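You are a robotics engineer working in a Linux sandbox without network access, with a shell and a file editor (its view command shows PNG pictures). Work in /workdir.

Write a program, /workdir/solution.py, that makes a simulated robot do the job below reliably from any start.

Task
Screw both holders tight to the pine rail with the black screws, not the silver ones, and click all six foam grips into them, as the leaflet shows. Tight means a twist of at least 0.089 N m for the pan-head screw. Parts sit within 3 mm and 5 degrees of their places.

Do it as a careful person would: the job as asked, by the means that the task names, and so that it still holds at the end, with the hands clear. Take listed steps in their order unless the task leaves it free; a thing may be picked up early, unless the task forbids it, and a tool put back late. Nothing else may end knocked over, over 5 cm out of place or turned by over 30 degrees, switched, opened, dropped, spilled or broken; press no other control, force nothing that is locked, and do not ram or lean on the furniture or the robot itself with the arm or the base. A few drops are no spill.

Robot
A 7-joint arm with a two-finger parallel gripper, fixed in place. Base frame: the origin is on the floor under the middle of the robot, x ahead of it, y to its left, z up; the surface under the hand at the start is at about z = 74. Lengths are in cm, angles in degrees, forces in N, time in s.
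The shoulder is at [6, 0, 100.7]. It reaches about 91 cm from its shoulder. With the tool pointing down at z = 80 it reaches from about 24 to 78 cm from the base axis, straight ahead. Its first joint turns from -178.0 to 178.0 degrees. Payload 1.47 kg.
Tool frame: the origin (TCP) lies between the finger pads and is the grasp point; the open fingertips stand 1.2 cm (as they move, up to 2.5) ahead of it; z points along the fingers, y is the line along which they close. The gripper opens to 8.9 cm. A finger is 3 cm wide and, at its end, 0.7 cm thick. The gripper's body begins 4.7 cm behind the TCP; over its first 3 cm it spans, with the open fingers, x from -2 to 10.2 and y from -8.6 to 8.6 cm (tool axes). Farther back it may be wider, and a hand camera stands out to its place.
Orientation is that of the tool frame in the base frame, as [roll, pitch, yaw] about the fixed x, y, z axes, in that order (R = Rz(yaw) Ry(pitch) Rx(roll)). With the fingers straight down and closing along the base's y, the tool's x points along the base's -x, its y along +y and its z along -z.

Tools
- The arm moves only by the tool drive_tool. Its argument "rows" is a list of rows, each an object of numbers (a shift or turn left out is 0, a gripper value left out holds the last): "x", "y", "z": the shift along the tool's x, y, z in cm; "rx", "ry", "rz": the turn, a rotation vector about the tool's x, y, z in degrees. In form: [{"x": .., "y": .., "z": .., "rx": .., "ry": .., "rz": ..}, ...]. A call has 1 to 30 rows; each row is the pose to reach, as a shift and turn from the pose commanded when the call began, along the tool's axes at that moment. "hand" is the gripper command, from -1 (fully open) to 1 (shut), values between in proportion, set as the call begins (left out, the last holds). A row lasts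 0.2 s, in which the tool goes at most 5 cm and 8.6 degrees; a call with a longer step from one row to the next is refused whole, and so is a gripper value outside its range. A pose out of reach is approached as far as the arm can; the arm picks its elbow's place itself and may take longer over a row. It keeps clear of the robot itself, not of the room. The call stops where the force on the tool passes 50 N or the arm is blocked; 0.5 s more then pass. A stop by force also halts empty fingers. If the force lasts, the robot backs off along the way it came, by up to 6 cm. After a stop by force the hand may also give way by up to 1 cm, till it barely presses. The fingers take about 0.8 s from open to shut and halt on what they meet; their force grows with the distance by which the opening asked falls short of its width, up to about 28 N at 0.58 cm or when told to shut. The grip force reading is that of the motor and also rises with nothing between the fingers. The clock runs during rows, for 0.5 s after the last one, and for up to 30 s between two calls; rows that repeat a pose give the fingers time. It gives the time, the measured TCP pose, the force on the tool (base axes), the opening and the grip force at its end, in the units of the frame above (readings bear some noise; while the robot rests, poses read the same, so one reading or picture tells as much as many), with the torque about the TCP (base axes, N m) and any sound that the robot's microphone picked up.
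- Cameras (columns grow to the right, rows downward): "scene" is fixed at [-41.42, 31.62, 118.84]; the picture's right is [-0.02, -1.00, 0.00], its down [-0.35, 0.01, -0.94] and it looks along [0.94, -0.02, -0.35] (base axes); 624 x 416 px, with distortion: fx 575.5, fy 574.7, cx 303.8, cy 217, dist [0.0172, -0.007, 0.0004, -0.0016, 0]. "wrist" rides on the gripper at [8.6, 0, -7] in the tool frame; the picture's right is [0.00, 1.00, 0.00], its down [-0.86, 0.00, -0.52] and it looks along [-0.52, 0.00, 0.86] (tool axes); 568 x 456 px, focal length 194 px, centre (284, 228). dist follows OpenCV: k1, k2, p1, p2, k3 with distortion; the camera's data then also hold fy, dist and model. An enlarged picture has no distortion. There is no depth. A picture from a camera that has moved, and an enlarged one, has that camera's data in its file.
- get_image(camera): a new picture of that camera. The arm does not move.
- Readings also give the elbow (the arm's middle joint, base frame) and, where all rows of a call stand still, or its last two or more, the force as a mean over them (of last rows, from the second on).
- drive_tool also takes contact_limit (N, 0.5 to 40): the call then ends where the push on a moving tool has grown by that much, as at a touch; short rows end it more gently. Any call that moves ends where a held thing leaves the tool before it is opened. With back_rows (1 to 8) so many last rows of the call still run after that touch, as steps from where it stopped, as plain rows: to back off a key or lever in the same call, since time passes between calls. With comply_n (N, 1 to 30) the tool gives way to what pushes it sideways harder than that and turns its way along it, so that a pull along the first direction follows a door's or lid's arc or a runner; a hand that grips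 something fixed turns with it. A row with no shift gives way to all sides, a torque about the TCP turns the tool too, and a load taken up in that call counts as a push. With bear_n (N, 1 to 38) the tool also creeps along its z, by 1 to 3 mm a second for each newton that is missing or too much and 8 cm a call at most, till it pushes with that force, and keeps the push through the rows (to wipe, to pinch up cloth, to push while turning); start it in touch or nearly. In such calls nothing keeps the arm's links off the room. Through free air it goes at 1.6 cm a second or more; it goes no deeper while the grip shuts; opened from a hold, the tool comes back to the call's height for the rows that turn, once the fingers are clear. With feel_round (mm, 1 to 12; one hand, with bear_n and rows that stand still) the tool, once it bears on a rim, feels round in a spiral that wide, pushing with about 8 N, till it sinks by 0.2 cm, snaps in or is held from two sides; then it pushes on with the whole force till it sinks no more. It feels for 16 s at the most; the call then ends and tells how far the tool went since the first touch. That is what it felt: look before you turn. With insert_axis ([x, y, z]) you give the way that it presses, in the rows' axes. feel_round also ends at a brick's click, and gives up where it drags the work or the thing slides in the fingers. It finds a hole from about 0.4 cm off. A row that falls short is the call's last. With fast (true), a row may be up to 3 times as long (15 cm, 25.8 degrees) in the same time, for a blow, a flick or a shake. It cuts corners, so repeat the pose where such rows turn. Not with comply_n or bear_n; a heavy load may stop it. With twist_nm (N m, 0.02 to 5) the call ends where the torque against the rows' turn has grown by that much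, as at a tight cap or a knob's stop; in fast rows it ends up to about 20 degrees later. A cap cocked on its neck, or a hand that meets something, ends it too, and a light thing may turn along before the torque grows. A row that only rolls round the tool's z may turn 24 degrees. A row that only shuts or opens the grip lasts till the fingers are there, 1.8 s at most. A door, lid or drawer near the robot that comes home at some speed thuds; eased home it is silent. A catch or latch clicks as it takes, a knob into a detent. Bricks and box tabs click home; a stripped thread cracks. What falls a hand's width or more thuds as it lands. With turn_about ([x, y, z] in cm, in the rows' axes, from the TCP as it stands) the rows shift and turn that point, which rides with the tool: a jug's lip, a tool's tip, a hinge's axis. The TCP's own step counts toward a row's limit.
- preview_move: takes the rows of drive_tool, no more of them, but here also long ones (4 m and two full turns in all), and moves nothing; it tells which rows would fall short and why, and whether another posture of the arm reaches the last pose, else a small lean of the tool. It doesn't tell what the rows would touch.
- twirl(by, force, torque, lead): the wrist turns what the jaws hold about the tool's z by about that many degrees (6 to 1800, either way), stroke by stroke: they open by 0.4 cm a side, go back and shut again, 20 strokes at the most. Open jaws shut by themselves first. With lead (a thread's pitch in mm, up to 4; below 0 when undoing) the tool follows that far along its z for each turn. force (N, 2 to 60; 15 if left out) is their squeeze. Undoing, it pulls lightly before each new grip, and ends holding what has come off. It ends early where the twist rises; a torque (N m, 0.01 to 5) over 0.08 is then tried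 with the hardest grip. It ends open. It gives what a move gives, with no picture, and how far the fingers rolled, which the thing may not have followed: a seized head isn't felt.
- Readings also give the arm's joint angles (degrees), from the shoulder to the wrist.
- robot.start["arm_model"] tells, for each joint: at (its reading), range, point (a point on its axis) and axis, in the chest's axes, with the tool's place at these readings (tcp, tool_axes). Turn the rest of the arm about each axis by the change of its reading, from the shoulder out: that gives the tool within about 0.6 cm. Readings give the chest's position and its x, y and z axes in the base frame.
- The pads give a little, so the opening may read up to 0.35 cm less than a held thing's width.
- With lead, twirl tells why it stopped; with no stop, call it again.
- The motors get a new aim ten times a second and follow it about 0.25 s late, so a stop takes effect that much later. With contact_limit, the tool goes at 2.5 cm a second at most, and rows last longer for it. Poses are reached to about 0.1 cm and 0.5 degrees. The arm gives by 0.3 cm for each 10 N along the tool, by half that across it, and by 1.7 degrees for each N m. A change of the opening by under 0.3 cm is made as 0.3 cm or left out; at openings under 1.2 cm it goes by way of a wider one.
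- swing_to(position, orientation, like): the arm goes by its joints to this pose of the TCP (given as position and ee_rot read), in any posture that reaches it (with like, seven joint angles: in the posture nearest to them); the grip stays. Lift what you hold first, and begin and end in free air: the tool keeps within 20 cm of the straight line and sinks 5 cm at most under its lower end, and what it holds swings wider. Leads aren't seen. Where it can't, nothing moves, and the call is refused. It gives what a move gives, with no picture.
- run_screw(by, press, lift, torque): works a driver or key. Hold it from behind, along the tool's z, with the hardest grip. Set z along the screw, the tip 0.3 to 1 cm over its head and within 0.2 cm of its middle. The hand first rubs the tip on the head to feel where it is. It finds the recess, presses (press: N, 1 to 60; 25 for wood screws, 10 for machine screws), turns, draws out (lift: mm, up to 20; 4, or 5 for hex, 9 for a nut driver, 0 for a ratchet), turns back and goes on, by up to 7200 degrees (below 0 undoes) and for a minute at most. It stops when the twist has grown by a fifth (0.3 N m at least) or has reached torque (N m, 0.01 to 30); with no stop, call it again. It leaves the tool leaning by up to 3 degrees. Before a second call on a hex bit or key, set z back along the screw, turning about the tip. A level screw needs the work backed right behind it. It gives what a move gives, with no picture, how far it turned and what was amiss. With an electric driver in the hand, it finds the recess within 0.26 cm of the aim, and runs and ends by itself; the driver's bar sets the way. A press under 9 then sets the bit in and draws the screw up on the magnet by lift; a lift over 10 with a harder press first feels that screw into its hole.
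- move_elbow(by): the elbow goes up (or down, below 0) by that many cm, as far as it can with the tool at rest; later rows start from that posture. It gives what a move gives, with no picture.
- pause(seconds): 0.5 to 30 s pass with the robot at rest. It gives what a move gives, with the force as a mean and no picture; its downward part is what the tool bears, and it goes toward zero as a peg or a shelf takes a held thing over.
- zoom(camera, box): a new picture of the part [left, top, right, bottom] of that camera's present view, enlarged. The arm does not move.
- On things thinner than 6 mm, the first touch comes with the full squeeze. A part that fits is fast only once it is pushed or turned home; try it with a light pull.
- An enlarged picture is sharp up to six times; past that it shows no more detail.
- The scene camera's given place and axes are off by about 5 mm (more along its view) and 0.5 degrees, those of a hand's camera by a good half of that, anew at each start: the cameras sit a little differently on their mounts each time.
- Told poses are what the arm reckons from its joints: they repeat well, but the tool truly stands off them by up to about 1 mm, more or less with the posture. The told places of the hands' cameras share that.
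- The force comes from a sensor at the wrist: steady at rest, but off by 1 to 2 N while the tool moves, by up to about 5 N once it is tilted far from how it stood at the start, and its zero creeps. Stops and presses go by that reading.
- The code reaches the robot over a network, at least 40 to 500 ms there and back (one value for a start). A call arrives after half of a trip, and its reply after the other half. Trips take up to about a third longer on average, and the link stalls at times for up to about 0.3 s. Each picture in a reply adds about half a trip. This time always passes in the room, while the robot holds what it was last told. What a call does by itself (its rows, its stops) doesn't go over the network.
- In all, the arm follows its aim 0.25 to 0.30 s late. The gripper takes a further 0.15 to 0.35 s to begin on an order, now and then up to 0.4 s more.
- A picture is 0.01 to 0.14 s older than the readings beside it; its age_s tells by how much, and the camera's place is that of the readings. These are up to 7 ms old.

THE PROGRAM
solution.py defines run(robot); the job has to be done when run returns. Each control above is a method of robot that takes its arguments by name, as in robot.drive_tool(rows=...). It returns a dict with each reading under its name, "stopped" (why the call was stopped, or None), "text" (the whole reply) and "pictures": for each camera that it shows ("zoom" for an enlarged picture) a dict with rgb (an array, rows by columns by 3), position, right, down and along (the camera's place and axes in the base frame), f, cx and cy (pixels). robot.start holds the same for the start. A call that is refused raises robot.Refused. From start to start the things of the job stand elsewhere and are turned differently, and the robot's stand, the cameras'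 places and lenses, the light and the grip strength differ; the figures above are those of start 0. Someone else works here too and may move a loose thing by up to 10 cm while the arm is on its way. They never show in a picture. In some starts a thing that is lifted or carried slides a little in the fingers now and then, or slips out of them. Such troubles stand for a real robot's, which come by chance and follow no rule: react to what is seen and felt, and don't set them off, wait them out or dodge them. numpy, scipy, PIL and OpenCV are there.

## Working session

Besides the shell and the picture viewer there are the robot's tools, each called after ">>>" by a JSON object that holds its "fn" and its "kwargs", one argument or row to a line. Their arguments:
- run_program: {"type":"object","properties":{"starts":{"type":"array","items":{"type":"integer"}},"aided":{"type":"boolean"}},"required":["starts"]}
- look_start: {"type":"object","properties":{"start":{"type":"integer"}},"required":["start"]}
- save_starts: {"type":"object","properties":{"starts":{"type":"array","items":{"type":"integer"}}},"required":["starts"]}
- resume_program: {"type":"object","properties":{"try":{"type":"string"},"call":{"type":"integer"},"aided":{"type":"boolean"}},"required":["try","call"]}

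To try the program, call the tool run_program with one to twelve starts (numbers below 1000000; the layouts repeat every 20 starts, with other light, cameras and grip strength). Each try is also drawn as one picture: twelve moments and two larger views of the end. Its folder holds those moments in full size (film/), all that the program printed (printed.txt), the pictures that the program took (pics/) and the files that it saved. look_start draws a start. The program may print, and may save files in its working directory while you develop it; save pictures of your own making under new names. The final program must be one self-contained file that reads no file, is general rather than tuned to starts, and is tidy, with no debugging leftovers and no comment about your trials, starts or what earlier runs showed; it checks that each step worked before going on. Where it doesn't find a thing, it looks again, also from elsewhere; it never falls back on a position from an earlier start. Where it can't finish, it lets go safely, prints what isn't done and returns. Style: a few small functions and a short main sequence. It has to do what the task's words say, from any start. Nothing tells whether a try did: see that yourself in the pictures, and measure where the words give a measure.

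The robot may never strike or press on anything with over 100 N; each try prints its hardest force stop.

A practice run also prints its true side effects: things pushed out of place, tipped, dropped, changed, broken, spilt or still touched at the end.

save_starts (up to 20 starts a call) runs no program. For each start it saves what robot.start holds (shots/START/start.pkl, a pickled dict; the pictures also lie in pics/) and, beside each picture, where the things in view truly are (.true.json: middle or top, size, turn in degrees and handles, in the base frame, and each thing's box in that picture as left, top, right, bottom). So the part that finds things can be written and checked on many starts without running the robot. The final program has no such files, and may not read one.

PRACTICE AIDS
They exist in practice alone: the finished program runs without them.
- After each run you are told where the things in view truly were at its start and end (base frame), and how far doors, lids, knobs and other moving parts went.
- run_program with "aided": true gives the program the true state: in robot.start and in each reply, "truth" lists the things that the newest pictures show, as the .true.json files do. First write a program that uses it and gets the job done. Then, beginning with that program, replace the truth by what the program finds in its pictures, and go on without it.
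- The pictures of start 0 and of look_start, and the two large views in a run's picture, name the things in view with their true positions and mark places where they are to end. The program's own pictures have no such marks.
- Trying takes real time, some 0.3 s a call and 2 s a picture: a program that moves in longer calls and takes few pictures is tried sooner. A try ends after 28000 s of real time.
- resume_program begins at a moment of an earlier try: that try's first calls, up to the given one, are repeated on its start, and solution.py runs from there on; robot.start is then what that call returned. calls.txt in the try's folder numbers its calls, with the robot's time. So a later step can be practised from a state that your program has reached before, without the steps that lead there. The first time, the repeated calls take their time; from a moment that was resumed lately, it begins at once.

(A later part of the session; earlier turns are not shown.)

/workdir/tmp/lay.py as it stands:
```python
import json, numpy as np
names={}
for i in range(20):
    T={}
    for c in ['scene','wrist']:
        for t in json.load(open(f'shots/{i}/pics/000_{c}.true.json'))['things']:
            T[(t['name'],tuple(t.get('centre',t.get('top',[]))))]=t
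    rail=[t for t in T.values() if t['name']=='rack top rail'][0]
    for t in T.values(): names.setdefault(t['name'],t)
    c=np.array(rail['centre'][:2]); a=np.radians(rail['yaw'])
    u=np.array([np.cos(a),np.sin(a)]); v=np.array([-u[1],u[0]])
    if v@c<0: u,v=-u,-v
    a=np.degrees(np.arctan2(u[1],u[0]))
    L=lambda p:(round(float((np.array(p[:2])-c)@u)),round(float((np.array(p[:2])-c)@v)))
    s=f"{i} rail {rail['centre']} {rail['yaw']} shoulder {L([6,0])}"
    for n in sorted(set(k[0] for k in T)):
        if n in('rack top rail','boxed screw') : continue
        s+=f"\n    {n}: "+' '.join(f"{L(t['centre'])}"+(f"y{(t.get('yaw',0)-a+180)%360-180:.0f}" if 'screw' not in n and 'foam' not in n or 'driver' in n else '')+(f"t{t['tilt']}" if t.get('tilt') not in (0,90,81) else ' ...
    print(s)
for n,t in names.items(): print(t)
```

```bash
cd /workdir; sed -i "s/    rail=\[t for t in T.values() if t\['name'\]=='rack top rail'\]\[0\]/    for t in T.values(): names.setdefault(t['name'],t)\n    rail=[t for t in T.values() if t['name']=='rack top rail']\n    if not rail: print(i,'no rail',set(k[0] for k in T)); continue\n    rail=rail[0]/" tmp/lay.py; python3 tmp/lay.py
```

```text
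0 rail [59.6, 21.0, 75.9] -45.0 shoulder (-23, -53)
    foam grip: (-35, -1) (-44, 3) (-51, -3) (-22, 18) (-29, 13) (-36, 5)
    pan-head screw: (28, -10)
    screw carton: (-37, -18)
    three-slot holder: (-18, -16)y12 (10, -18)y-43
1 no rail {'foam grip', 'screw carton', 'three-slot holder', 'pan-head screw', 'boxed screw'}
2 rail [49.0, 31.6, 75.9] -45.0 shoulder (-8, -53)
    foam grip: (-27, 9) (-54, 5) (-36, -3) (-33, 5) (-46, -16) (-47, -5)
    pan-head screw: (17, -12)
    three-slot holder: (-25, -17)y-96 (30, -23)y-167
3 rail [45.5, 42.2, 75.9] -45.0 shoulder (2, -58)
    foam grip: (-32, -2) (-41, -3) (-14, 15) (-21, 19) (-19, -19) (-10, -19)
    pan-head screw: (43, -21) (7, -24)
    screw carton: (-37, -18)
    three-slot holder: (-17, -11)y5 (9, -16)y-5Traceback (most recent call last):
  File "/workdir/tmp/lay.py", line 21, in <module>
    s+=f"\n    {n}: "+' '.join(f"{L(t['centre'])}"+(f"y{(t.get('yaw',0)-a+180)%360-180:.0f}" if 'screw' not in n and 'foam' not in n or 'driver' in n else '')+(f"t{t['tilt']}" if t.get('tilt') not in (0,90,81) else '') for t in T.values() if t['name']==n)
                      ~~~~~~~~^^^^^^^^^^^^^^^^^^^^^^^^^^^^^^^^^^^^^^^^^^^^^^^^^^^^^^^^^^^^^^^^^^^^^^^^^^^^^^^^^^^^^^^^^^^^^^^^^^^^^^^^^^^^^^^^^^^^^^^^^^^^^^^^^^^^^^^^^^^^^^^^^^^^^^^^^^^^^^^^^^^^^^^^^^^^^^^^^^^^^^^^^^^^^^^^^^^^^^^^^^^^^^^^^^^^^^^^^^^^^^^^^
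  File "/workdir/tmp/lay.py", line 21, in <genexpr>
    s+=f"\n    {n}: "+' '.join(f"{L(t['centre'])}"+(f"y{(t.get('yaw',0)-a+180)%360-180:.0f}" if 'screw' not in n and 'foam' not in n or 'driver' in n else '')+(f"t{t['tilt']}" if t.get('tilt') not in (0,90,81) else '') for t in T.values() if t['name']==n)
                                                                                                                                                                    ~^^^^^^^^
KeyError: 'tilt'
```

View /workdir/runs/002_start16/pics/000_scene.png

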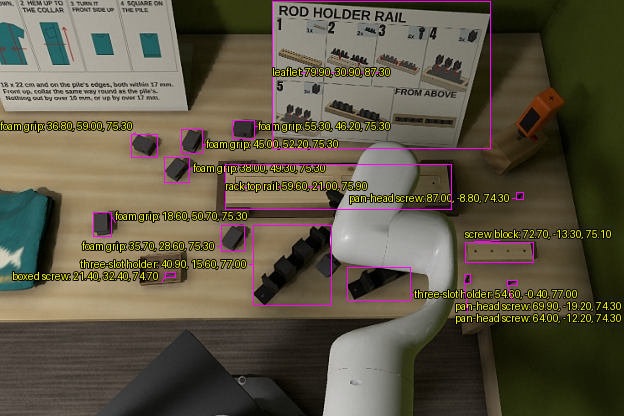

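```bash
cd /workdir; sed -i "s/not in (0,90,81)/not in (None,0,90,81)/" tmp/lay.py; python3 tmp/lay.py | tail -n +16
```

```text
4 rail [45.5, 35.1, 75.9] -45.0 shoulder (-3, -53)
    electric cross screwdriver: (32, 14)y-24
    foam grip: (-25, -20) (-36, -7) (-44, 10) (-30, 16) (-53, -7) (-28, -14)
    pan-head screw: (14, -16) (13, -21)
    screw block: (33, -15)
    three-slot holder: (-11, 11)y6 (24, -9)y179
    way bar (green end pushed in: it drives in; red: o: (32, 14)y45
5 rail [52.5, 28.1, 75.9] -45.0 shoulder (-13, -53)
    foam grip: (-26, -17) (-8, 11) (-17, -17) (-37, 3) (-8, -23) (-49, 14)
    pan-head screw: (22, -13) (46, -24) (-2, -22)
    screw carton: (-37, -18)
    three-slot holder: (-1, -14)y-16 (25, -24)y-4
6 no rail {'boxed screw', 'three-slot holder', 'pan-head screw', 'screw carton', 'foam grip'}
7 no rail {'boxed screw', 'three-slot holder', 'pan-head screw', 'screw carton', 'foam grip'}
8 no rail {'screw carton', 'boxed screw', 'foam grip', 'three-slot holder'}
9 no rail {'folded teal t-shirt', 'boxed screw', 'three-slot holder', 'screw carton', 'foam grip'}
10 rail [52.5, 28.1, 75.9] -45.0 shoulder (-13, -53)
    electric cross screwdriver: (34, 6)y17
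    electric cross screwdriver shaft: (34, 6)y45
    foam grip: (-14, 11) (-39, 8) (-49, 8) (-38, -3) (-35, 15) (-3, -12)
    leaflet: (6, 25)y2
    pan-head screw: (35, -10) (6, -10) (17, -14)
    three-slot holder: (-24, -16)y-123 (2, -20)y-1
    way bar (green end pushed in: it drives in; red: o: (34, 5)y45
11 no rail {'pan-head screw', 'boxed screw', 'foam grip', 'three-slot holder'}
12 rail [49.0, 38.7, 75.9] -45.0 shoulder (-3, -58)
    electric cross screwdriver: (36, -1)y-11
    electric cross screwdriver shaft: (36, 0)y45
    foam grip: (-41, -4) (-21, -22) (-20, -10) (-16, 10) (-28, -18) (-49, 8)
    leaflet: (4, 28)y-8
    pan-head screw: (18, -16) (35, -23)
    screw block: (34, -15)
    three-slot holder: (-5, -17)y109 (9, -17)y-102
    way bar (green end pushed in: it drives in; red: o: (36, -1)y45
13 rail [52.5, 35.1, 75.9] -45.0 shoulder (-8, -58)
    foam grip: (-46, -15) (-29, 2) (-35, 2) (-31, 10) (-6, 10) (-44, 7)
    pan-head screw: (17, -15)
    screw carton: (-37, -18)
    three-slot holder: (-22, -16)y-138 (3, -19)y146
14 rail [56.1, 24.5, 75.9] -45.0 shoulder (-18, -53)
    foam grip: (-33, -4) (-48, 3) (-40, 1) (-19, 19) (-47, -2) (-33, 8)
    pan-head screw: (13, -22) (25, -24)
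    screw carton: (-37, -18)
    three-slot holder: (-17, -16)y157 (8, -17)y-7
15 rail [59.6, 28.1, 75.9] -45.0 shoulder (-18, -58)
    foam grip: (-41, -5) (-46, -15) (-28, 17) (-13, -22) (-34, 6) (-14, 12)
    pan-head screw: (20, -22)
    screw carton: (-37, -18)
    three-slot holder: (-20, -12)y162 (4, -16)y-8
16 rail [59.6, 21.0, 75.9] -45.0 shoulder (-23, -53)
    foam grip: (-22, -12) (-43, 11) (-35, 5) (-32, 12) (-21, 15) (-50, -8)
    leaflet: (7, 21)y-4
    pan-head screw: (36, -21) (40, -2) (27, -20)
    screw block: (34, -15)
    three-slot holder: (-9, -17)y45 (12, -19)y-155
17 rail [35.1, -45.5, 75.9] -135.0 shoulder (-12, -53)
    electric cross screwdriver: (39, 9)y21
    electric cross screwdriver shaft: (39, 9)y135
    foam grip: (-35, -10) (-45, 7) (-44, -4) (-34, 15) (-28, 10) (-40, 14)
    pan-head screw: (34, -25) (38, -10) (18, -10)
    screw block: (33, -15)
    three-slot holder: (-19, -17)y135 (10, -19)y20
    way bar (green end pushed in: it drives in; red: o: (39, 8)y135
18 no rail {'screw carton', 'boxed screw', 'foam grip', 'three-slot holder'}
19 rail [56.1, 24.5, 75.9] -45.0 shoulder (-18, -53)
    foam grip: (-39, -8) (-22, 12) (-16, -19) (-48, 1) (-9, 12) (-27, -11)
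    screw carton: (-37, -18)
    three-slot holder: (1, -17)y-97 (15, -19)y141
{'name': 'three-slot holder', 'centre': [35.6, 22.0, 77.0], 'size': [20.8, 3.4, 6.0], 'yaw': -33.0, 'tilt': 0, 'foot_top_z': [74.0, 80.0], 'box': [206, 62, 274, 176]}
{'name': 'foam grip', 'centre': [34.1, 44.5, 75.3], 'size': [2.6, 2.8, 4.2], 'yaw': 52.0, 'tilt': 90, 'foot_top_z': [74.0, 76.6], 'box': [343, 101, 373, 132]}
{'name': 'pan-head screw', 'centre': [72.2, -6.0, 74.3], 'size': [0.9, 0.9, 2.0], 'yaw': 178.0, 'tilt': 81, 'foot_top_z': [73.6, 75.0]}
{'name': 'boxed screw', 'centre': [23.3, 34.3, 74.7], 'size': [0.9, 0.9, 2.0], 'yaw': -147.0, 'tilt': 81, 'foot_top_z': [74.0, 75.4], 'box': [301, 29, 311, 47]}
{'name': 'rack top rail', 'centre': [59.6, 21.0, 75.9], 'size': [48.0, 8.9, 3.8], 'yaw': -45.0, 'tilt': 0, 'foot_top_z': [74.0, 77.8], 'box': [194, 149, 334, 290]}
{'name': 'screw carton', 'centre': [20.7, 34.4, 74.8], 'size': [8.5, 6.0, 1.6], 'yaw': -41.0, 'tilt': 0, 'foot_top_z': [74.0, 75.6], 'box': [274, 0, 343, 61]}
{'name': 'electric cross screwdriver', 'centre': [78.4, 22.5, 89.9], 'size': [4.2, 4.2, 13.4], 'yaw': -69.0, 'tilt': 0, 'foot_top_z': [83.2, 96.6], 'box': [260, 321, 284, 374]}
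{'name': 'screw block', 'centre': [58.5, 0.8, 75.1], 'size': [13.2, 3.6, 2.2], 'yaw': -45.0, 'tilt': 0, 'foot_top_z': [74.0, 76.2], 'box': [164, 220, 209, 264]}
{'name': 'way bar (green end pushed in: it drives in; red: o', 'centre': [77.9, 22.3, 84.8], 'moves': 'slides', 'axis': [-0.93, -0.36, -0.01], 'now': 0.5, 'shut_open': [-0.5, 0.5], 'box': [268, 320, 274, 328]}
{'name': 'folded teal t-shirt', 'centre': [-11.7, 84.1, 77.1], 'size': [18.9, 22.9, 2.1], 'yaw': -44.0, 'tilt': 0, 'foot_top_z': [75.8, 78.3], 'box': [438, 0, 568, 175]}
{'name': 'leaflet', 'centre': [74.6, 41.6, 87.3], 'size': [42.0, 19.3, 26.5], 'yaw': -43.0, 'tilt': 0, 'foot_top_z': [74.0, 100.5], 'box': [265, 200, 568, 421]}
{'name': 'electric cross screwdriver shaft', 'centre': [80.4, 8.4, 79.5], 'moves': 'turns', 'axis': [0.0, -0.01, 1.0], 'pivot': [80.4, 8.4, 74.6], 'now': 0.0, 'shut_open': [0.0, 360.0]}
```

```bash
cd /workdir; mkdir -p dev; cat > dev/base.py <<'E'
import pickle
import numpy as np
import cv2
from scipy.spatial.transform import Rotation as Rot

def down(yaw, lean=0.0):
    """tool x (camera side) heads to yaw; lean>0 tips fingers away from camera side."""
    a = np.radians(yaw)
    x = np.array([np.cos(a), np.sin(a), 0]); z = np.array([0, 0, -1.0])
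    R = np.column_stack([x, np.cross(z, x), z])
    return R @ Rot.from_euler('y', -lean, degrees=True).as_matrix()

class Arm:
    def __init__(s, robot):
        s.r = robot; s.note(robot.start); s.n = 0
    def note(s, rep):
        s.rep = rep
        s.p = np.array(rep['position'], float)
        s.R = Rot.from_euler('xyz', rep['ee_rot'], degrees=True).as_matrix()
        return rep
    def go(s, p, R=None, step=4.0, turn=8.0, **kw):
        R = s.R if R is None else R
        p = np.array(p, float)
        while True:
            d = s.R.T @ (p - s.p); w = Rot.from_matrix(s.R.T @ R).as_rotvec(degrees=True)
            n = int(max(1, np.ceil(np.linalg.norm(d) / step), np.ceil(np.linalg.norm(w) / turn)))
            rows = [dict(zip(['x','y','z','rx','ry','rz'], map(float, np.r_[d, w] * k / n))) for k in range(1, min(n, 30) + 1)]
            rep = s.note(s.r.drive_tool(rows=rows, **kw))
            if n <= 30 or rep['stopped']: return rep
    def save(s, name, rep):
        pickle.dump(dict(rep=rep, p=s.p, R=s.R), open(name + '.pkl', 'wb'))
E
cat dev/base.py > solution.py; cat >> solution.py <<'E'
def run(robot):
    a = Arm(robot)
    print([m for m in dir(robot) if not m.startswith('_')])
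    r = robot.zoom(camera='scene', box=[265, 0, 495, 153]); print(r['text'], r.keys(), {k:(v if k!='rgb' else v.shape) for k,v in r['pictures']['zoom'].items()})
    robot.zoom(camera='scene', box=[270, 10, 384, 86])
    robot.zoom(camera='scene', box=[375, 10, 489, 86])
    robot.zoom(camera='scene', box=[270, 70, 394, 146])
    robot.zoom(camera='scene', box=[375, 70, 489, 146])
    robot.zoom(camera='scene', box=[460, 80, 610, 180])
    r = a.go([55, 15, 100], down(-135)); print(r['text'], r.keys(), r['pictures'].keys())
    r = robot.get_image(camera='wrist'); print(r['text'], r.get('truth'))
    r = robot.zoom(camera='wrist', box=[142, 20, 426, 248]); print(r['text'], {k:(v if k!='rgb' else v.shape) for k,v in r['pictures']['zoom'].items()})
    r = a.go([68, 0, 105], down(-180, 20)); print(r['text'])
    r = robot.get_image(camera='wrist'); print(r['text'], r.get('truth'))
E
```

```text
(no output)
```

>>> {"fn": "run_program", "kwargs": {
  "starts": [16],
  "aided": true
}}

```text
start 16: the program ran to its end; ended at 5 s after 11 calls; force stops 0; side effects: none; picture: runs/003_start16/film.png
truly, at the start (base frame, cm): three-slot holder middle [40.9, 15.6, 77.0], turned 0.0 degrees; three-slot holder middle [54.6, -0.4, 77.0], turned 160.0 degrees; foam grip middle [35.7, 28.6, 75.3], turned 13.0 degrees; foam grip middle [36.8, 59.0, 75.3], turned -72.0 degrees; foam grip middle [38.0, 49.3, 75.3], turned 11.0 degrees; foam grip middle [45.0, 52.2, 75.3], turned 22.0 degrees; foam grip middle [55.3, 46.2, 75.3], turned -53.0 degrees; foam grip middle [18.6, 50.7, 75.3], turned 53.0 degrees; pan-head screw middle [69.9, -19.2, 74.3], turned -89.0 degrees; pan-head screw middle [87.0, -8.8, 74.3], turned -64.0 degrees; pan-head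 screw middle [64.0, -12.2, 74.3], turned -39.0 degrees; rack top rail middle [59.6, 21.0, 75.9], turned -45.0 degrees; screw block middle [72.7, -13.3, 75.1], turned -45.0 degrees; leaflet middle [79.9, 30.9, 87.3], turned -49.0 degrees; boxed screw middle [21.4, 32.4, 74.7], turned 85.0 degrees
truly, at the end (base frame, cm): three-slot holder middle [40.9, 15.6, 77.0], turned 0.0 degrees; three-slot holder middle [54.6, -0.4, 77.0], turned 160.0 degrees; foam grip middle [35.7, 28.6, 75.3], turned 13.0 degrees; foam grip middle [36.8, 59.0, 75.3], turned -72.0 degrees; foam grip middle [38.0, 49.3, 75.3], turned 11.0 degrees; foam grip middle [45.0, 52.2, 75.3], turned 22.0 degrees; foam grip middle [55.3, 46.2, 75.3], turned -53.0 degrees; foam grip middle [18.6, 50.7, 75.3], turned 53.0 degrees; pan-head screw middle [69.9, -19.2, 74.3], turned -89.0 degrees; pan-head screw middle [69.6, -2.7, 74.3], turned -18.0 degrees; pan-head screw middle [64.0, -12.2, 74.3], turned -39.0 degrees; electric cross screwdriver middle [93.6, -0.6, 89.9], turned -13.0 degrees; way bar (green end pushed in: it drives in; red: o middle [93.5, -1.1, 84.8], slid to 0.5 (shut -0.5, open 0.5); screw block middle [72.7, -13.3, 75.1], turned -45.0 degrees; rack top rail middle [59.6, 21.0, 75.9], turned -45.0 degrees; tool block middle [93.7, -0.5, 77.5], turned -13.0 degrees
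truly, parts that move: way bar (green end pushed in: it drives in; red: o slides from -5 (shut) to 5 (open) mm: 5 at the start, 5 to 5 on the way, 5 at the end; electric cross screwdriver shaft turns from 0 (shut) to 360 (open) degrees: 0 at the start, 0 to 0 on the way, 0 at the end
ger_force: 0.0
joint angles: [118.8, -44.7, -91.1, 91.2, -54.9, 70.8, -149.2]
elbow: [20.61, -15.59, 121.4]
joints allow a turn about the tool's z of: [350.0, -30.0]
chest position: [-0.01, -0.0, 100.71]
chest axes: [[1.0, -0.0001, 0.0], [0.0001, 1.0, 0.0], [0.0, 0.0, 1.0]]
taken [{'name': 'three-slot holder', 'centre': [40.9, 15.6, 77.0], 'size': [20.8, 3.4, 6.0], 'yaw': 0.0, 'tilt': 0, 'foot_top_z': [74.0, 80.0]}, {'name': 'three-slot holder', 'centre': [54.6, -0.4, 77.0], 'size': [20.8, 3.4, 6.0], 'yaw': 160.0, 'tilt': 0, 'foot_top_z': [74.0, 80.0]}, {'name': 'foam grip', 'centre': [35.7, 28.6, 75.3], 'size': [2.6, 2.8, 4.2], 'yaw': 13.0, 'tilt': 90, 'foot_top_z': [74.0, 76.6]}, {'name': 'foam grip', 'centre': [36.8, 59.0, 75.3], 'size': [2.6, 2.8, 4.2], 'yaw': -72.0, 'tilt': 90, 'foot_top_z': [74.0, 76.6]}, {'name': 'foam grip', 'centre': [38.0, 49.3, 75.3], 'size': [2.6, 2.8, 4.2], 'yaw': 11.0, 'tilt': 90, 'foot_top_z': [74.0, 76.6]}, {'name': 'foam grip', 'centre': [45.0, 52.2, 75.3], 'size': [2.6, 2.8, 4.2], 'yaw': 22.0, 'tilt': 90, 'foot_top_z': [74.0, 76.6]}, {'name': 'foam grip', 'centre': [55.3, 46.2, 75.3], 'size': [2.6, 2.8, 4.2], 'yaw': -53.0, 'tilt': 90, 'foot_top_z': [74.0, 76.6]}, {'name': 'foam grip', 'centre': [18.6, 50.7, 75.3], 'size': [2.6, 2.8, 4.2], 'yaw': 53.0, 'tilt': 90, 'foot_top_z': [74.0, 76.6]}, {'name': 'pan-head screw', 'centre': [69.9, -19.2, 74.3], 'size': [0.9, 0.9, 2.0], 'yaw': -89.0, 'tilt': 81, 'foot_top_z': [73.6, 75.0]}, {'name': 'pan-head screw', 'centre':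 [69.6, -2.7, 74.3], 'size': [0.9, 0.9, 2.0], 'yaw': -18.0, 'tilt': 81, 'foot_top_z': [73.6, 75.0]}, {'name': 'pan-head screw', 'centre': [87.0, -8.8, 74.3], 'size': [0.9, 0.9, 2.0], 'yaw': -64.0, 'tilt': 81, 'foot_top_z': [73.6, 75.0]}, {'name': 'pan-head screw', 'centre': [64.0, -12.2, 74.3], 'size': [0.9, 0.9, 2.0], 'yaw': -39.0, 'tilt': 81, 'foot_top_z': [73.6, 75.0]}, {'name': 'electric cross screwdriver', 'centre': [93.6, -0.6, 89.9], 'size': [4.2, 4.2, 13.4], 'yaw': -13.0, 'tilt': 0, 'foot_top_z': [83.2, 96.6]}, {'name': 'way bar (green end pushed in: it drives in; red: o', 'centre': [93.5, -1.1, 84.8], 'moves': 'slides', 'axis': [-0.22, -0.97, -0.01], 'now': 0.5, 'shut_open': [-0.5, 0.5]}, {'name': 'screw block', 'centre': [72.7, -13.3, 75.1], 'size': [13.2, 3.6, 2.2], 'yaw': -45.0, 'tilt': 0, 'foot_top_z': [74.0, 76.2]}, {'name': 'rack top rail', 'centre': [59.6, 21.0, 75.9], 'size': [48.0, 8.9, 3.8], 'yaw': -45.0, 'tilt': 0, 'foot_top_z': [74.0, 77.8]}]
```

```bash
cd /workdir; ls runs/003_start16 runs/003_start16/*/; cat runs/003_start16/calls.txt; cut -c1-900 runs/003_start16/printed.txt
```

```text
runs/003_start16:
calls.txt
film
film.png
pics
printed.txt
solution.py

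runs/003_start16/film/:
00_0s.png
01_0s.png
02_0s.png
03_5s.png
04_5s.png
05_5s.png
06_5s.png
07_5s.png
08_5s.png
09_5s.png
10_5s.png
11_5s.png

runs/003_start16/pics/:
000_scene.json
000_scene.png
000_wrist.json
000_wrist.png
001_zoom.json
001_zoom.png
002_zoom.json
002_zoom.png
003_zoom.json
003_zoom.png
004_zoom.json
004_zoom.png
005_zoom.json
005_zoom.png
006_zoom.json
006_zoom.png
008_wrist.json
008_wrist.png
009_zoom.json
009_zoom.png
012_wrist.json
012_wrist.png
1 0.1 s zoom
2 0.2 s zoom
3 0.4 s zoom
4 0.6 s zoom
5 0.7 s zoom
6 0.9 s zoom
7 2.8 s drive_tool
8 2.9 s get_image
9 3.1 s zoom
10 5.2 s drive_tool
11 5.3 s get_image
['Refused', 'start']
2.71 times; it has an f, cx and cy of its own dict_keys(['stopped', 'text', '2.71 times; it has an f, cx and cy of its own', 'truth', 'pictures']) {'position': array([ 20.36,  -6.99, 181.92]), 'right': array([ 0.6997, -0.7145,  0.    ]), 'down': array([-0.6661, -0.6523, -0.3618]), 'along': array([ 0.2585,  0.2531, -0.9323]), 'f': 1453.4, 'cx': 105.7, 'cy': 587.1, 'age_s': 0.112, 'rgb': (414, 624, 3)}
time_s: 2.8
position: [55.04, 14.93, 100.04]
ee_rot: [179.9, -0.2, -135.0]
force: [0.2, 0.2, 0.0]
wrist_torque: [-0.01, 0.03, 0.01]
gripper_width: 8.87
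finger_force: 0.0
joint angles: [129.0, -47.7, -84.5, 99.2, -47.4, 88.0, -175.5]
elbow: [23.49, -13.32, 120.78]
joints allow a turn about the tool's z of: [360.0, 0.0]
chest position: [-0.01, 0.01, 100.71]
chest axes: [[1.0, 0.0001, 0.0], [-0.0001, 1.0, 0.0], [0.0, 0.0, 1.0]] dict_keys(['stopped', 'text', 'time_s', 'position', 'ee_rot', 'force', 'wrist_torque', 'gripper_width', 'finger_force', 'joint angles', 'elbow', "joints allow a turn about the tool's z of", 'chest position', 'chest axes', 'truth', 'pictures']) dict_keys([])
taken [{'name': 'three-slot holder', 'centre': [40.9, 15.6, 77.0], 'size': [20.8, 3.4, 6.0], 'yaw': 0.0, 'tilt': 0, 'foot_top_z': [74.0, 80.0]}, {'name': 'three-slot holder', 'centre': [54.6, -0.4, 77.0], 'size': [20.8, 3.4, 6.0], 'yaw': 160.0, 'tilt': 0, 'foot_top_z': [74.0, 80.0]}, {'name': 'foam grip', 'centre': [35.7, 28.6, 75.3], 'size': [2.6, 2.8, 4.2], 'yaw': 13.0, 'tilt': 90, 'foot_top_z': [74.0, 76.6]}, {'name': 'foam grip', 'centre': [36.8, 59.0, 75.3], 'size': [2.6, 2.8, 4.2], 'yaw': -72.0, 'tilt': 90, 'foot_top_z': [74.0, 76.6]}, {'name': 'foam grip', 'centre': [38.0, 49.3, 75.3], 'size': [2.6, 2.8, 4.2], 'yaw': 11.0, 'tilt': 90, 'foot_top_z': [74.0, 76.6]}, {'name': 'foam grip', 'centre': [45.0, 52.2, 75.3], 'size': [2.6, 2.8, 4.2], 'yaw': 22.0, 'tilt': 90, 'foot_top_z': [74.0, 76.6]}, {'name': 'foam grip', 'centre': [55.3, 46.2, 75.3], 'size': [2.6, 2.8, 4.2], 'yaw': -53.0,
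2.00 times; it has an f, cx and cy of its own {'position': array([ 48.9 ,   8.88, 107.01]), 'right': array([-7.060e-01,  7.082e-01,  4.000e-04]), 'down': array([0.6079, 0.6057, 0.5134]), 'along': array([ 0.3633,  0.3627, -0.8581]), 'f': 387.3, 'cx': 284.0, 'cy': 416.0, 'age_s': 0.105, 'rgb': (456, 568, 3)}
time_s: 5.2
position: [67.98, -0.0, 105.03]
ee_rot: [180.0, 20.2, 179.9]
force: [0.3, 0.5, 0.1]
wrist_torque: [-0.09, 0.04, -0.03]
gripper_width: 8.87
finger_force: 0.0
joint angles: [118.8, -44.7, -91.1, 91.2, -54.9, 70.8, -149.2]
elbow: [20.61, -15.59, 121.4]
joints allow a turn about the tool's z of: [350.0, -30.0]
chest position: [-0.01, -0.0, 100.71]
chest axes: [[1.0, -0.0001, 0.0], [0.0001, 1.0, 0.0], [0.0, 0.0, 1.0]]
taken [{'name': 'three-slot holder', 'centre': [40.9, 15.6, 77.0], 'size': [20.8, 3.4, 6.0], 'yaw': 0.0, 'tilt': 0, 'foot_top_z': [74.0, 80.0]}, {'name': 'three-slot holder', 'centre': [54.6, -0.4, 77.0], 'size': [20.8, 3.4, 6.0], 'yaw': 160.0, 'tilt': 0, 'foot_top_z': [74.0, 80.0]}, {'name': 'foam grip', 'centre': [35.7, 28.6, 75.3], 'size': [2.6, 2.8, 4.2], 'yaw': 13.0, 'tilt': 90, 'foot_top_z': [74.0, 76.6]}, {'name': 'foam grip', 'centre': [36.8, 59.0, 75.3], 'size': [2.6, 2.8, 4.2], 'yaw': -72.0, 'tilt': 90, 'foot_top_z': [74.0, 76.6]}, {'name': 'foam grip', 'centre': [38.0, 49.3, 75.3], 'size': [2.6, 2.8, 4.2], 'yaw': 11.0, 'tilt': 90, 'foot_top_z': [74.0, 76.6]}, {'name': 'foam grip', 'centre': [45.0, 52.2, 75.3], 'size': [2.6, 2.8, 4.2], 'yaw': 22.0, 'tilt': 90, 'foot_top_z': [74.0, 76.6]}, {'name': 'foam grip', 'centre': [55.3, 46.2, 75.3], 'size': [2.6, 2.8, 4.2], 'yaw': -53.0,
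```

```bash
cd /workdir; cat > dev/mont.py <<'E'
import sys
from PIL import Image, ImageDraw
out, cols = sys.argv[1], int(sys.argv[2]); fs = sys.argv[3:]
ims=[Image.open(f).convert('RGB') for f in fs]
w=max(i.width for i in ims); h=max(i.height for i in ims)
M=Image.new('RGB',(w*cols,h*((len(ims)+cols-1)//cols)))
for k,i in enumerate(ims):
    ImageDraw.Draw(i).text((2,2),fs[k].split('/')[-1],fill=(0,255,255))
    M.paste(i,(k%cols*w,k//cols*h))
M.save(out)
E
python3 dev/mont.py tmp/a.png 2 runs/003_start16/pics/00[2-5]_zoom.png; python3 dev/mont.py tmp/b.png 2 runs/003_start16/pics/00[689]*.png runs/003_start16/pics/012*.png
```

```text
(no output)
```

View /workdir/tmp/a.png

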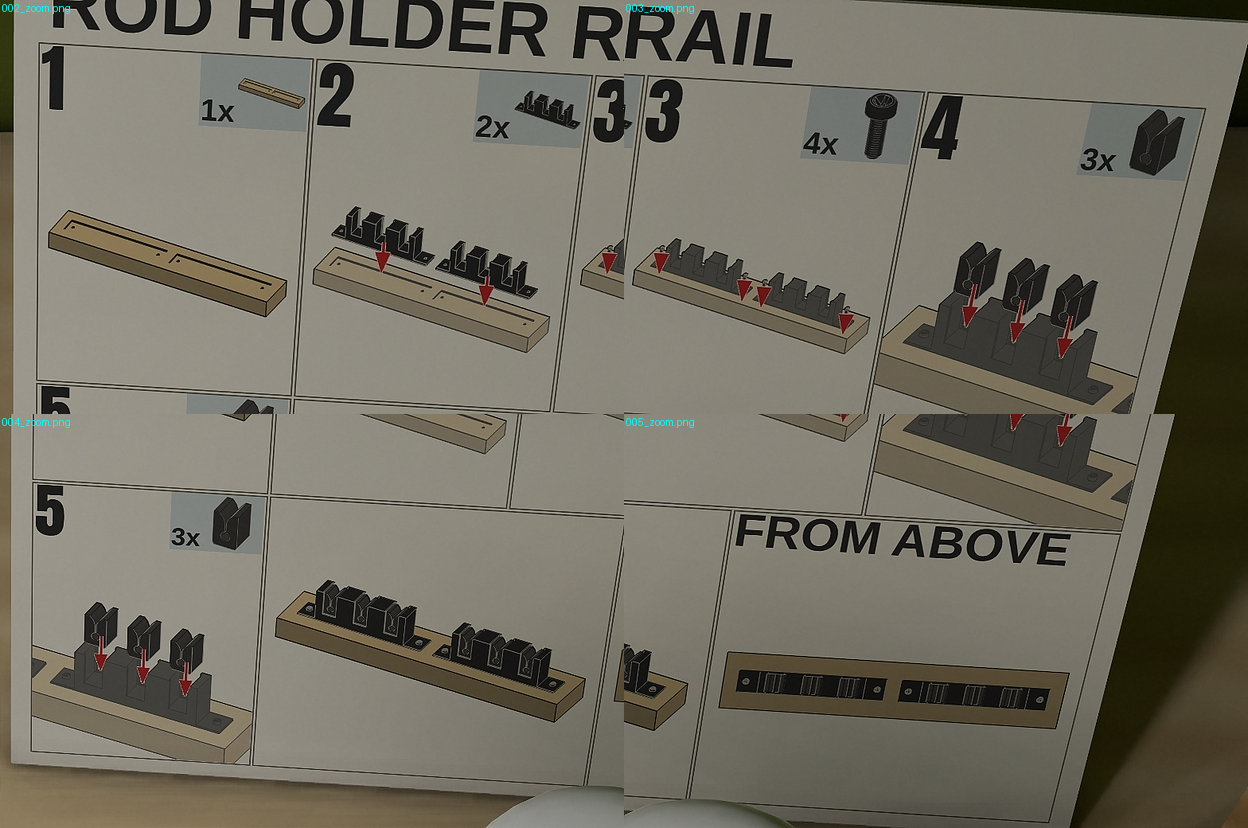

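View /workdir/tmp/b.png

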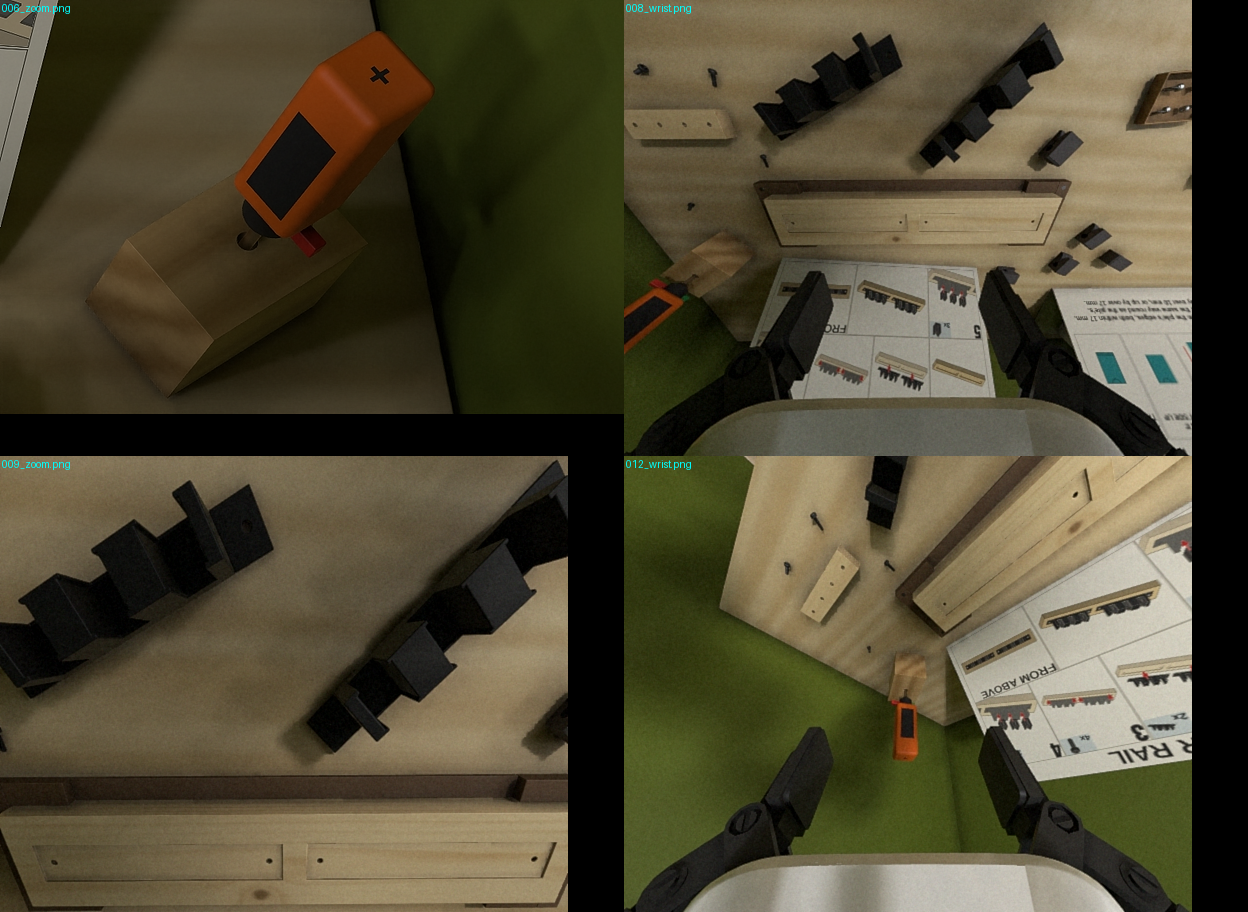

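```bash
cd /workdir; cat > dev/base.py <<'E'
import pickle
import numpy as np
import cv2
from scipy.spatial.transform import Rotation as Rot
np.set_printoptions(precision=2, suppress=True, linewidth=170)
UP = np.array([0, 0, 1.0])

def heading(yaw):
    return np.array([np.cos(np.radians(yaw)), np.sin(np.radians(yaw)), 0.0])

def yaw_of(v):
    return float(np.degrees(np.arctan2(v[1], v[0])))

def turn(axis, deg):
    return cv2.Rodrigues(np.asarray(axis, float) * np.radians(deg))[0]

def down(yaw, lean=0.0):
    """tool x (camera side) heads to yaw; lean>0 tips fingers toward yaw (camera side up)."""
    x = heading(yaw)
    return np.column_stack([x, np.cross(-UP, x), -UP]) @ turn([0, 1, 0], lean)

class Chain:
    def __init__(s, start):
        m = start['arm_model']
        s.at = np.array(m['at']); s.lim = np.array(m['range'])
        o = np.array(start['chest position'])
        s.pt = np.array(m['point']) + o; s.ax = np.array(m['axis']); s.ax /= np.linalg.norm(s.ax, axis=1)[:, None]
        s.tcp = np.array(m['tcp']) + o; s.R0 = Rot.from_matrix(np.array(m['tool_axes']).T).as_matrix()
    def fk(s, q):
        R = np.eye(3); t = np.zeros(3); P = []; A = []
        for p, a, d in zip(s.pt, s.ax, q - s.at):
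            P.append(R @ p + t); A.append(R @ a)
            Q = turn(a, d); t = t + R @ (p - Q @ p); R = R @ Q
        return R @ s.tcp + t, R @ s.R0, np.array(P), np.array(A)
    def ik(s, p, R, q, n=60, margin=4):
        q = np.array(q, float)
        for _ in range(n):
            p1, R1, P, A = s.fk(q)
            e = np.r_[p - p1, 25 * Rot.from_matrix(R @ R1.T).as_rotvec()]
            if np.linalg.norm(e) < 0.02: return q
            J = np.vstack([np.cross(A, p1 - P).T, 25 * A.T])
            dq = np.degrees(J.T @ np.linalg.solve(J @ J.T + 0.5 * np.eye(6), e))
            q = np.clip(q + dq * min(1, 20 / np.abs(dq).max()), s.lim[:, 0] + margin, s.lim[:, 1] - margin)
        return None
    def posture(s, p, R):
        az = yaw_of(p - 24.7 * R[:, 2] - s.pt[0])
        j7 = (az - yaw_of(np.cross(UP, R[:, 1])) + 180) % 360 - 180
        return s.ik(p, R, [az, 10, 0, 90, 0, 70, np.clip(j7, -170, 170)])

class Arm:
    def __init__(s, robot):
        s.r = robot; s.truth = {}; s.note(robot.start); s.n = 0
        s.chain = Chain(robot.start) if 'arm_model' in robot.start else None
    def note(s, rep):
        s.rep = rep
        s.p = np.array(rep['position'], float)
        s.R = Rot.from_euler('xyz', rep['ee_rot'], degrees=True).as_matrix()
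        return rep
    def brief(s, tag=''):
        r = s.rep
        extra = [l for l in r['text'].split('\n') if not l.startswith(('time_s','position','ee_rot','force:','wrist_t','gripper_w','finger_f','joint','elbow','chest'))]
        print(tag, r['time_s'], s.p, r['ee_rot'], 'F', r['force'], 'T', r['wrist_torque'], 'w', r['gripper_width'], r['finger_force'], 'q', np.round(r['joint angles']).astype(int), r['stopped'] or '', extra or '')
    def go(s, p=None, R=None, step=4.0, spin=8.0, hold=0, **kw):
        R = s.R if R is None else R
        p = s.p if p is None else np.array(p, float)
        while True:
            d = s.R.T @ (p - s.p); w = Rot.from_matrix(s.R.T @ R).as_rotvec(degrees=True)
            n = int(max(1, np.ceil(np.linalg.norm(d) / step), np.ceil(np.linalg.norm(w) / spin)))
            rows = [dict(zip(['x','y','z','rx','ry','rz'], map(float, np.r_[d, w] * min(k, n) / n))) for k in range(1, min(n + hold, 30) + 1)]
            rep = s.note(s.r.drive_tool(rows=rows, **kw))
            if n <= 30 or rep['stopped']: return rep
    def grip(s, width, n=4):
        return s.note(s.r.drive_tool(rows=[{}] * n, hand=float(np.clip(1 - 2 * width / 8.87, -1, 1))))
    def swing(s, p, R, q=None):
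        p = np.array(p, float)
        q = s.chain.posture(p, R) if q is None else q
        kw = {} if q is None else dict(like=[float(v) for v in q])
        return s.note(s.r.swing_to(position=[float(v) for v in p], orientation=[float(v) for v in Rot.from_matrix(R).as_euler('xyz', degrees=True)], **kw))
    def shot(s, name=None, cam='wrist', box=None):
        rep = s.r.get_image(camera=cam) if box is None else s.r.zoom(camera=cam, box=[int(round(v)) for v in box])
        pic = rep['pictures'][cam if box is None else 'zoom']
        s.seen = rep.get('truth', [])
        for t in s.seen: s.truth[(t['name'], tuple(t['centre']))] = t
        if name: pickle.dump(dict(pic=pic, p=s.p, R=s.R, truth=s.seen, rep=s.rep), open(name + '.pkl', 'wb'))
        return pic
    def zoom_at(s, name, X, k, cam='wrist', scene=None):
        if cam == 'wrist':
            d = s.R.T @ (np.array(X) - s.p) - [8.67, 0, -7]
            c = np.array([[0, 1, 0], [-0.857, 0, -0.515], [-0.515, 0, 0.857]]) @ d
            u, v, W, H = 284 + 193.6 * c[0] / c[2], 228 + 193.6 * c[1] / c[2], 568, 456
        else:
            (u, v), W, H = project(scene, X), 624, 416
        w, h = W / k / 2, H / k / 2
        u = np.clip(u, w, W - w); v = np.clip(v, h, H - h)
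        return s.shot(name, cam, [u - w, v - h, u + w, v + h])
    def things(s, name):
        return [t for t in s.truth.values() if t['name'] == name]

def project(pic, X):
    c = (np.array(X, float) - pic['position']) @ np.array([pic['right'], pic['down'], pic['along']]).T
    return c[..., :2] / c[..., 2:] * pic['f'] + [pic['cx'], pic['cy']]

def on_plane(pic, uv, z):
    d = np.array([(uv[0] - pic['cx']) / pic['f'], (uv[1] - pic['cy']) / pic['f'], 1]) @ np.array([pic['right'], pic['down'], pic['along']])
    return pic['position'] + d * (z - pic['position'][2]) / d[2]

def frame(c, yaw):
    c = np.array([c[0], c[1], 0.0]); u = heading(yaw); v = np.cross(UP, u)
    if v @ c < 0: u, v = -u, -v
    return (lambda a, b, z: c + a * u + b * v + z * UP), yaw_of(v)
E
cat dev/base.py > solution.py; cat >> solution.py <<'E'
def run(robot):
    a = Arm(robot)
    az = yaw_of(a.p - [6, 0, 0])
    a.go([a.p[0], a.p[1], 112])
    a.swing(np.array([6, 0, 112]) + 42 * heading(az), down(az, 15)); a.brief('first')
    a.shot('first')
    for d in (-30, 30):
        if a.things('rack top rail'): break
        a.swing(np.array([6, 0, 112]) + 42 * heading(az + d), down(az + d, 15)); a.shot('first%d' % d)
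    t = a.things('rack top rail')[0]
    W, out = frame(t['centre'], t['yaw'])
    for k, u in enumerate([-36, -12, 10, 28]):
        a.go(W(u, -8, 106), down(out, 15)); a.brief('view')
        a.shot(f'view{k}')
    pickle.dump(a.truth, open('truth.pkl', 'wb'))
E
```

```text
(no output)
```

>>> {"fn": "run_program", "kwargs": {
  "starts": [0,1],
  "aided": true
}}

```text
start 0: the program ran to its end; ended at 13 s after 11 calls; force stops 0; side effects: none; picture: runs/004_start0/film.png
truly, at the start (base frame, cm): three-slot holder middle [35.6, 22.0, 77.0], turned -33.0 degrees; three-slot holder middle [53.5, 1.1, 77.0], turned -88.0 degrees; foam grip middle [34.1, 44.5, 75.3], turned 52.0 degrees; foam grip middle [30.5, 54.1, 75.3], turned -176.0 degrees; foam grip middle [20.9, 54.9, 75.3], turned 51.0 degrees; foam grip middle [57.0, 49.4, 75.3], turned -62.0 degrees; foam grip middle [48.2, 50.4, 75.3], turned 104.0 degrees; foam grip middle [37.4, 50.3, 75.3], turned 106.0 degrees; pan-head screw middle [72.2, -6.0, 74.3], turned 178.0 degrees; boxed screw middle [23.3, 34.3, 74.7], turned -147.0 degrees; rack top rail middle [59.6, 21.0, 75.9], turned -45.0 degrees; boxed screw middle [21.4, 32.4, 74.7], turned 85.0 degrees; screw carton middle [20.7, 34.4, 74.8], turned -41.0 degrees; boxed screw middle [20.2, 36.6, 74.7], turned -88.0 degrees; boxed screw middle [18.5, 34.9, 74.7], turned -102.0 degrees
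truly, at the end (base frame, cm): three-slot holder middle [35.6, 22.0, 77.0], turned -33.0 degrees; three-slot holder middle [53.5, 1.1, 77.0], turned -88.0 degrees; foam grip middle [34.1, 44.5, 75.3], turned 52.0 degrees; foam grip middle [30.5, 54.1, 75.3], turned -176.0 degrees; foam grip middle [20.9, 54.9, 75.3], turned 51.0 degrees; foam grip middle [57.0, 49.4, 75.3], turned -62.0 degrees; foam grip middle [48.2, 50.4, 75.3], turned 104.0 degrees; foam grip middle [37.4, 50.3, 75.3], turned 106.0 degrees; pan-head screw middle [72.2, -6.0, 74.3], turned 178.0 degrees; electric cross screwdriver middle [89.0, -6.3, 89.9], turned -16.0 degrees; way bar (green end pushed in: it drives in; red: o middle [88.8, -6.7, 84.8], slid to 0.5 (shut -0.5, open 0.5); electric cross screwdriver shaft middle [89.0, -6.2, 79.5], turned to 0.0 degrees (shut 0.0, open 360.0); screw block middle [72.7, -13.3, 75.1], turned -45.0 degrees; tool block middle [89.0, -6.2, 77.5], turned -16.0 degrees; rack top rail middle [59.6, 21.0, 75.9], turned -45.0 degrees
truly, parts that move: way bar (green end pushed in: it drives in; red: o slides from -5 (shut) to 5 (open) mm: 5 at the start, 5 to 5 on the way, 5 at the end; electric cross screwdriver shaft turns from 0 (shut) to 360 (open) degrees: 0 at the start, 0 to 0 on the way, 0 at the end
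first 4.3 [ 37.53  27.76 111.97] [-179.9, -15.1, 41.5] F [0.1, -0.1, 0.0] T [0.01, 0.0, 0.03] w 8.87 0.0 q [ 39 -23   2 119   1  69  -1]  
view 6.0 [ 28.47  40.86 105.96] [179.8, -14.6, 44.8] F [0.0, 0.3, 0.0] T [-0.04, -0.01, 0.01] w 8.87 0.1 q [ 44 -14  17 120   0  60  17]  
view 8.2 [ 45.57  23.83 105.94] [-179.8, -15.0, 45.0] F [0.0, 0.0, -0.2] T [0.01, -0.02, 0.02] w 8.87 0.1 q [ 34 -15  -4 122   4  59 -17]  
view 10.9 [ 60.98   8.29 106.13] [179.8, -15.3, 45.1] F [0.1, -0.1, 0.1] T [0.02, 0.0, 0.01] w 8.87 0.0 q [ 23   6 -19  99  13  65 -45]  
view 12.8 [ 73.74  -4.44 105.91] [-179.9, -14.9, 45.0] F [0.2, -0.1, 0.0] T [0.0, 0.0, 0.01] w 8.87 0.1 q [  4  40 -23  50  27  84 -59]

start 1: the program ran to its end; ended at 16 s after 13 calls; force stops 0; side effects: none; picture: runs/004_start1/film.png
truly, at the start (base frame, cm): three-slot holder middle [26.2, 31.8, 77.0], turned -53.0 degrees; three-slot holder middle [39.4, 31.9, 77.0], turned 129.0 degrees; foam grip middle [11.0, 62.4, 75.3], turned 130.0 degrees; foam grip middle [31.0, 66.1, 75.3], turned 146.0 degrees; foam grip middle [51.7, 49.0, 75.3], turned 110.0 degrees; foam grip middle [37.4, 60.7, 75.3], turned -138.0 degrees; foam grip middle [25.5, 71.4, 75.3], turned -171.0 degrees; foam grip middle [23.8, 61.9, 75.3], turned 165.0 degrees; pan-head screw middle [54.4, 7.6, 74.4], turned -102.0 degrees; boxed screw middle [14.3, 46.5, 74.7], turned 85.0 degrees; boxed screw middle [11.4, 49.1, 74.7], turned -102.0 degrees; boxed screw middle [16.2, 48.4, 74.7], turned -147.0 degrees; screw carton middle [13.6, 48.6, 74.8], turned -41.0 degrees; boxed screw middle [13.1, 50.8, 74.7], turned -88.0 degrees
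truly, at the end (base frame, cm): three-slot holder middle [26.2, 31.8, 77.0], turned -53.0 degrees; three-slot holder middle [39.4, 31.9, 77.0], turned 129.0 degrees; foam grip middle [11.0, 62.4, 75.3], turned 130.0 degrees; foam grip middle [31.0, 66.1, 75.3], turned 146.0 degrees; foam grip middle [51.7, 49.0, 75.3], turned 110.0 degrees; foam grip middle [37.4, 60.7, 75.3], turned -138.0 degrees; foam grip middle [25.5, 71.4, 75.3], turned -171.0 degrees; foam grip middle [23.8, 61.9, 75.3], turned 165.0 degrees; pan-head screw middle [54.4, 7.6, 74.4], turned -102.0 degrees; electric cross screwdriver middle [82.7, 22.5, 89.9], turned -12.0 degrees; way bar (green end pushed in: it drives in; red: o middle [82.6, 22.1, 84.8], slid to 0.5 (shut -0.5, open 0.5); screw block middle [65.6, 0.8, 75.1], turned -45.0 degrees; tool block middle [82.7, 22.6, 77.5], turned -12.0 degrees; rack top rail middle [52.5, 35.1, 75.9], turned -45.0 degrees
truly, parts that move: way bar (green end pushed in: it drives in; red: o slides from -5 (shut) to 5 (open) mm: 5 at the start, 5 to 5 on the way, 5 at the end; electric cross screwdriver shaft turns from 0 (shut) to 360 (open) degrees: 0 at the start, 0 to 0 on the way, 0 at the end
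first 4.2 [ 13.71  41.27 111.98] [179.8, -14.9, 79.5] F [0.1, -0.3, 0.0] T [0.05, 0.01, 0.01] w 8.87 0.2 q [ 76 -23   2 119   1  69  -1]  
view 8.5 [ 21.31  55.02 106.14] [-179.9, -14.9, 45.0] F [-0.1, 0.5, 0.0] T [-0.06, -0.01, -0.02] w 8.87 0.0 q [ 58   8  21  96 -12  64  38]  
view 10.9 [ 38.35  37.8  105.95] [-179.7, -15.0, 44.9] F [-0.2, 0.4, 0.0] T [-0.05, -0.02, -0.01] w 8.87 0.1 q [ 43  -8   6 115   0  58   4]  
view 13.2 [ 53.94  22.36 106.05] [179.9, -15.3, 45.0] F [0.0, 0.5, 0.3] T [-0.08, -0.01, -0.03] w 8.87 0.0 q [ 31  -2  -8 108   6  60 -24]  
view 15.4 [ 66.58   9.57 106.05] [179.6, -14.6, 45.0] F [-0.2, 0.3, 0.1] T [-0.05, -0.04, -0.01] w 8.87 0.1 q [ 22  18 -19  83  16  69 -46]
```

```bash
cd /workdir; ls runs/004_start0 runs/004_start0/*/ | head -60; python3 dev/mont.py tmp/a.png 3 runs/004_start0/pics/*wrist.png
```

```text
runs/004_start0:
calls.txt
film
film.png
first.pkl
pics
printed.txt
solution.py
truth.pkl
view0.pkl
view1.pkl
view2.pkl
view3.pkl

runs/004_start0/film/:
00_0s.png
01_0s.png
02_6s.png
03_6s.png
04_6s.png
05_6s.png
06_13s.png
07_13s.png
08_13s.png
09_13s.png
10_13s.png
11_13s.png

runs/004_start0/pics/:
000_scene.json
000_scene.png
000_wrist.json
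000_wrist.png
003_wrist.json
003_wrist.png
006_wrist.json
006_wrist.png
008_wrist.json
008_wrist.png
010_wrist.json
010_wrist.png
013_wrist.json
013_wrist.png
```

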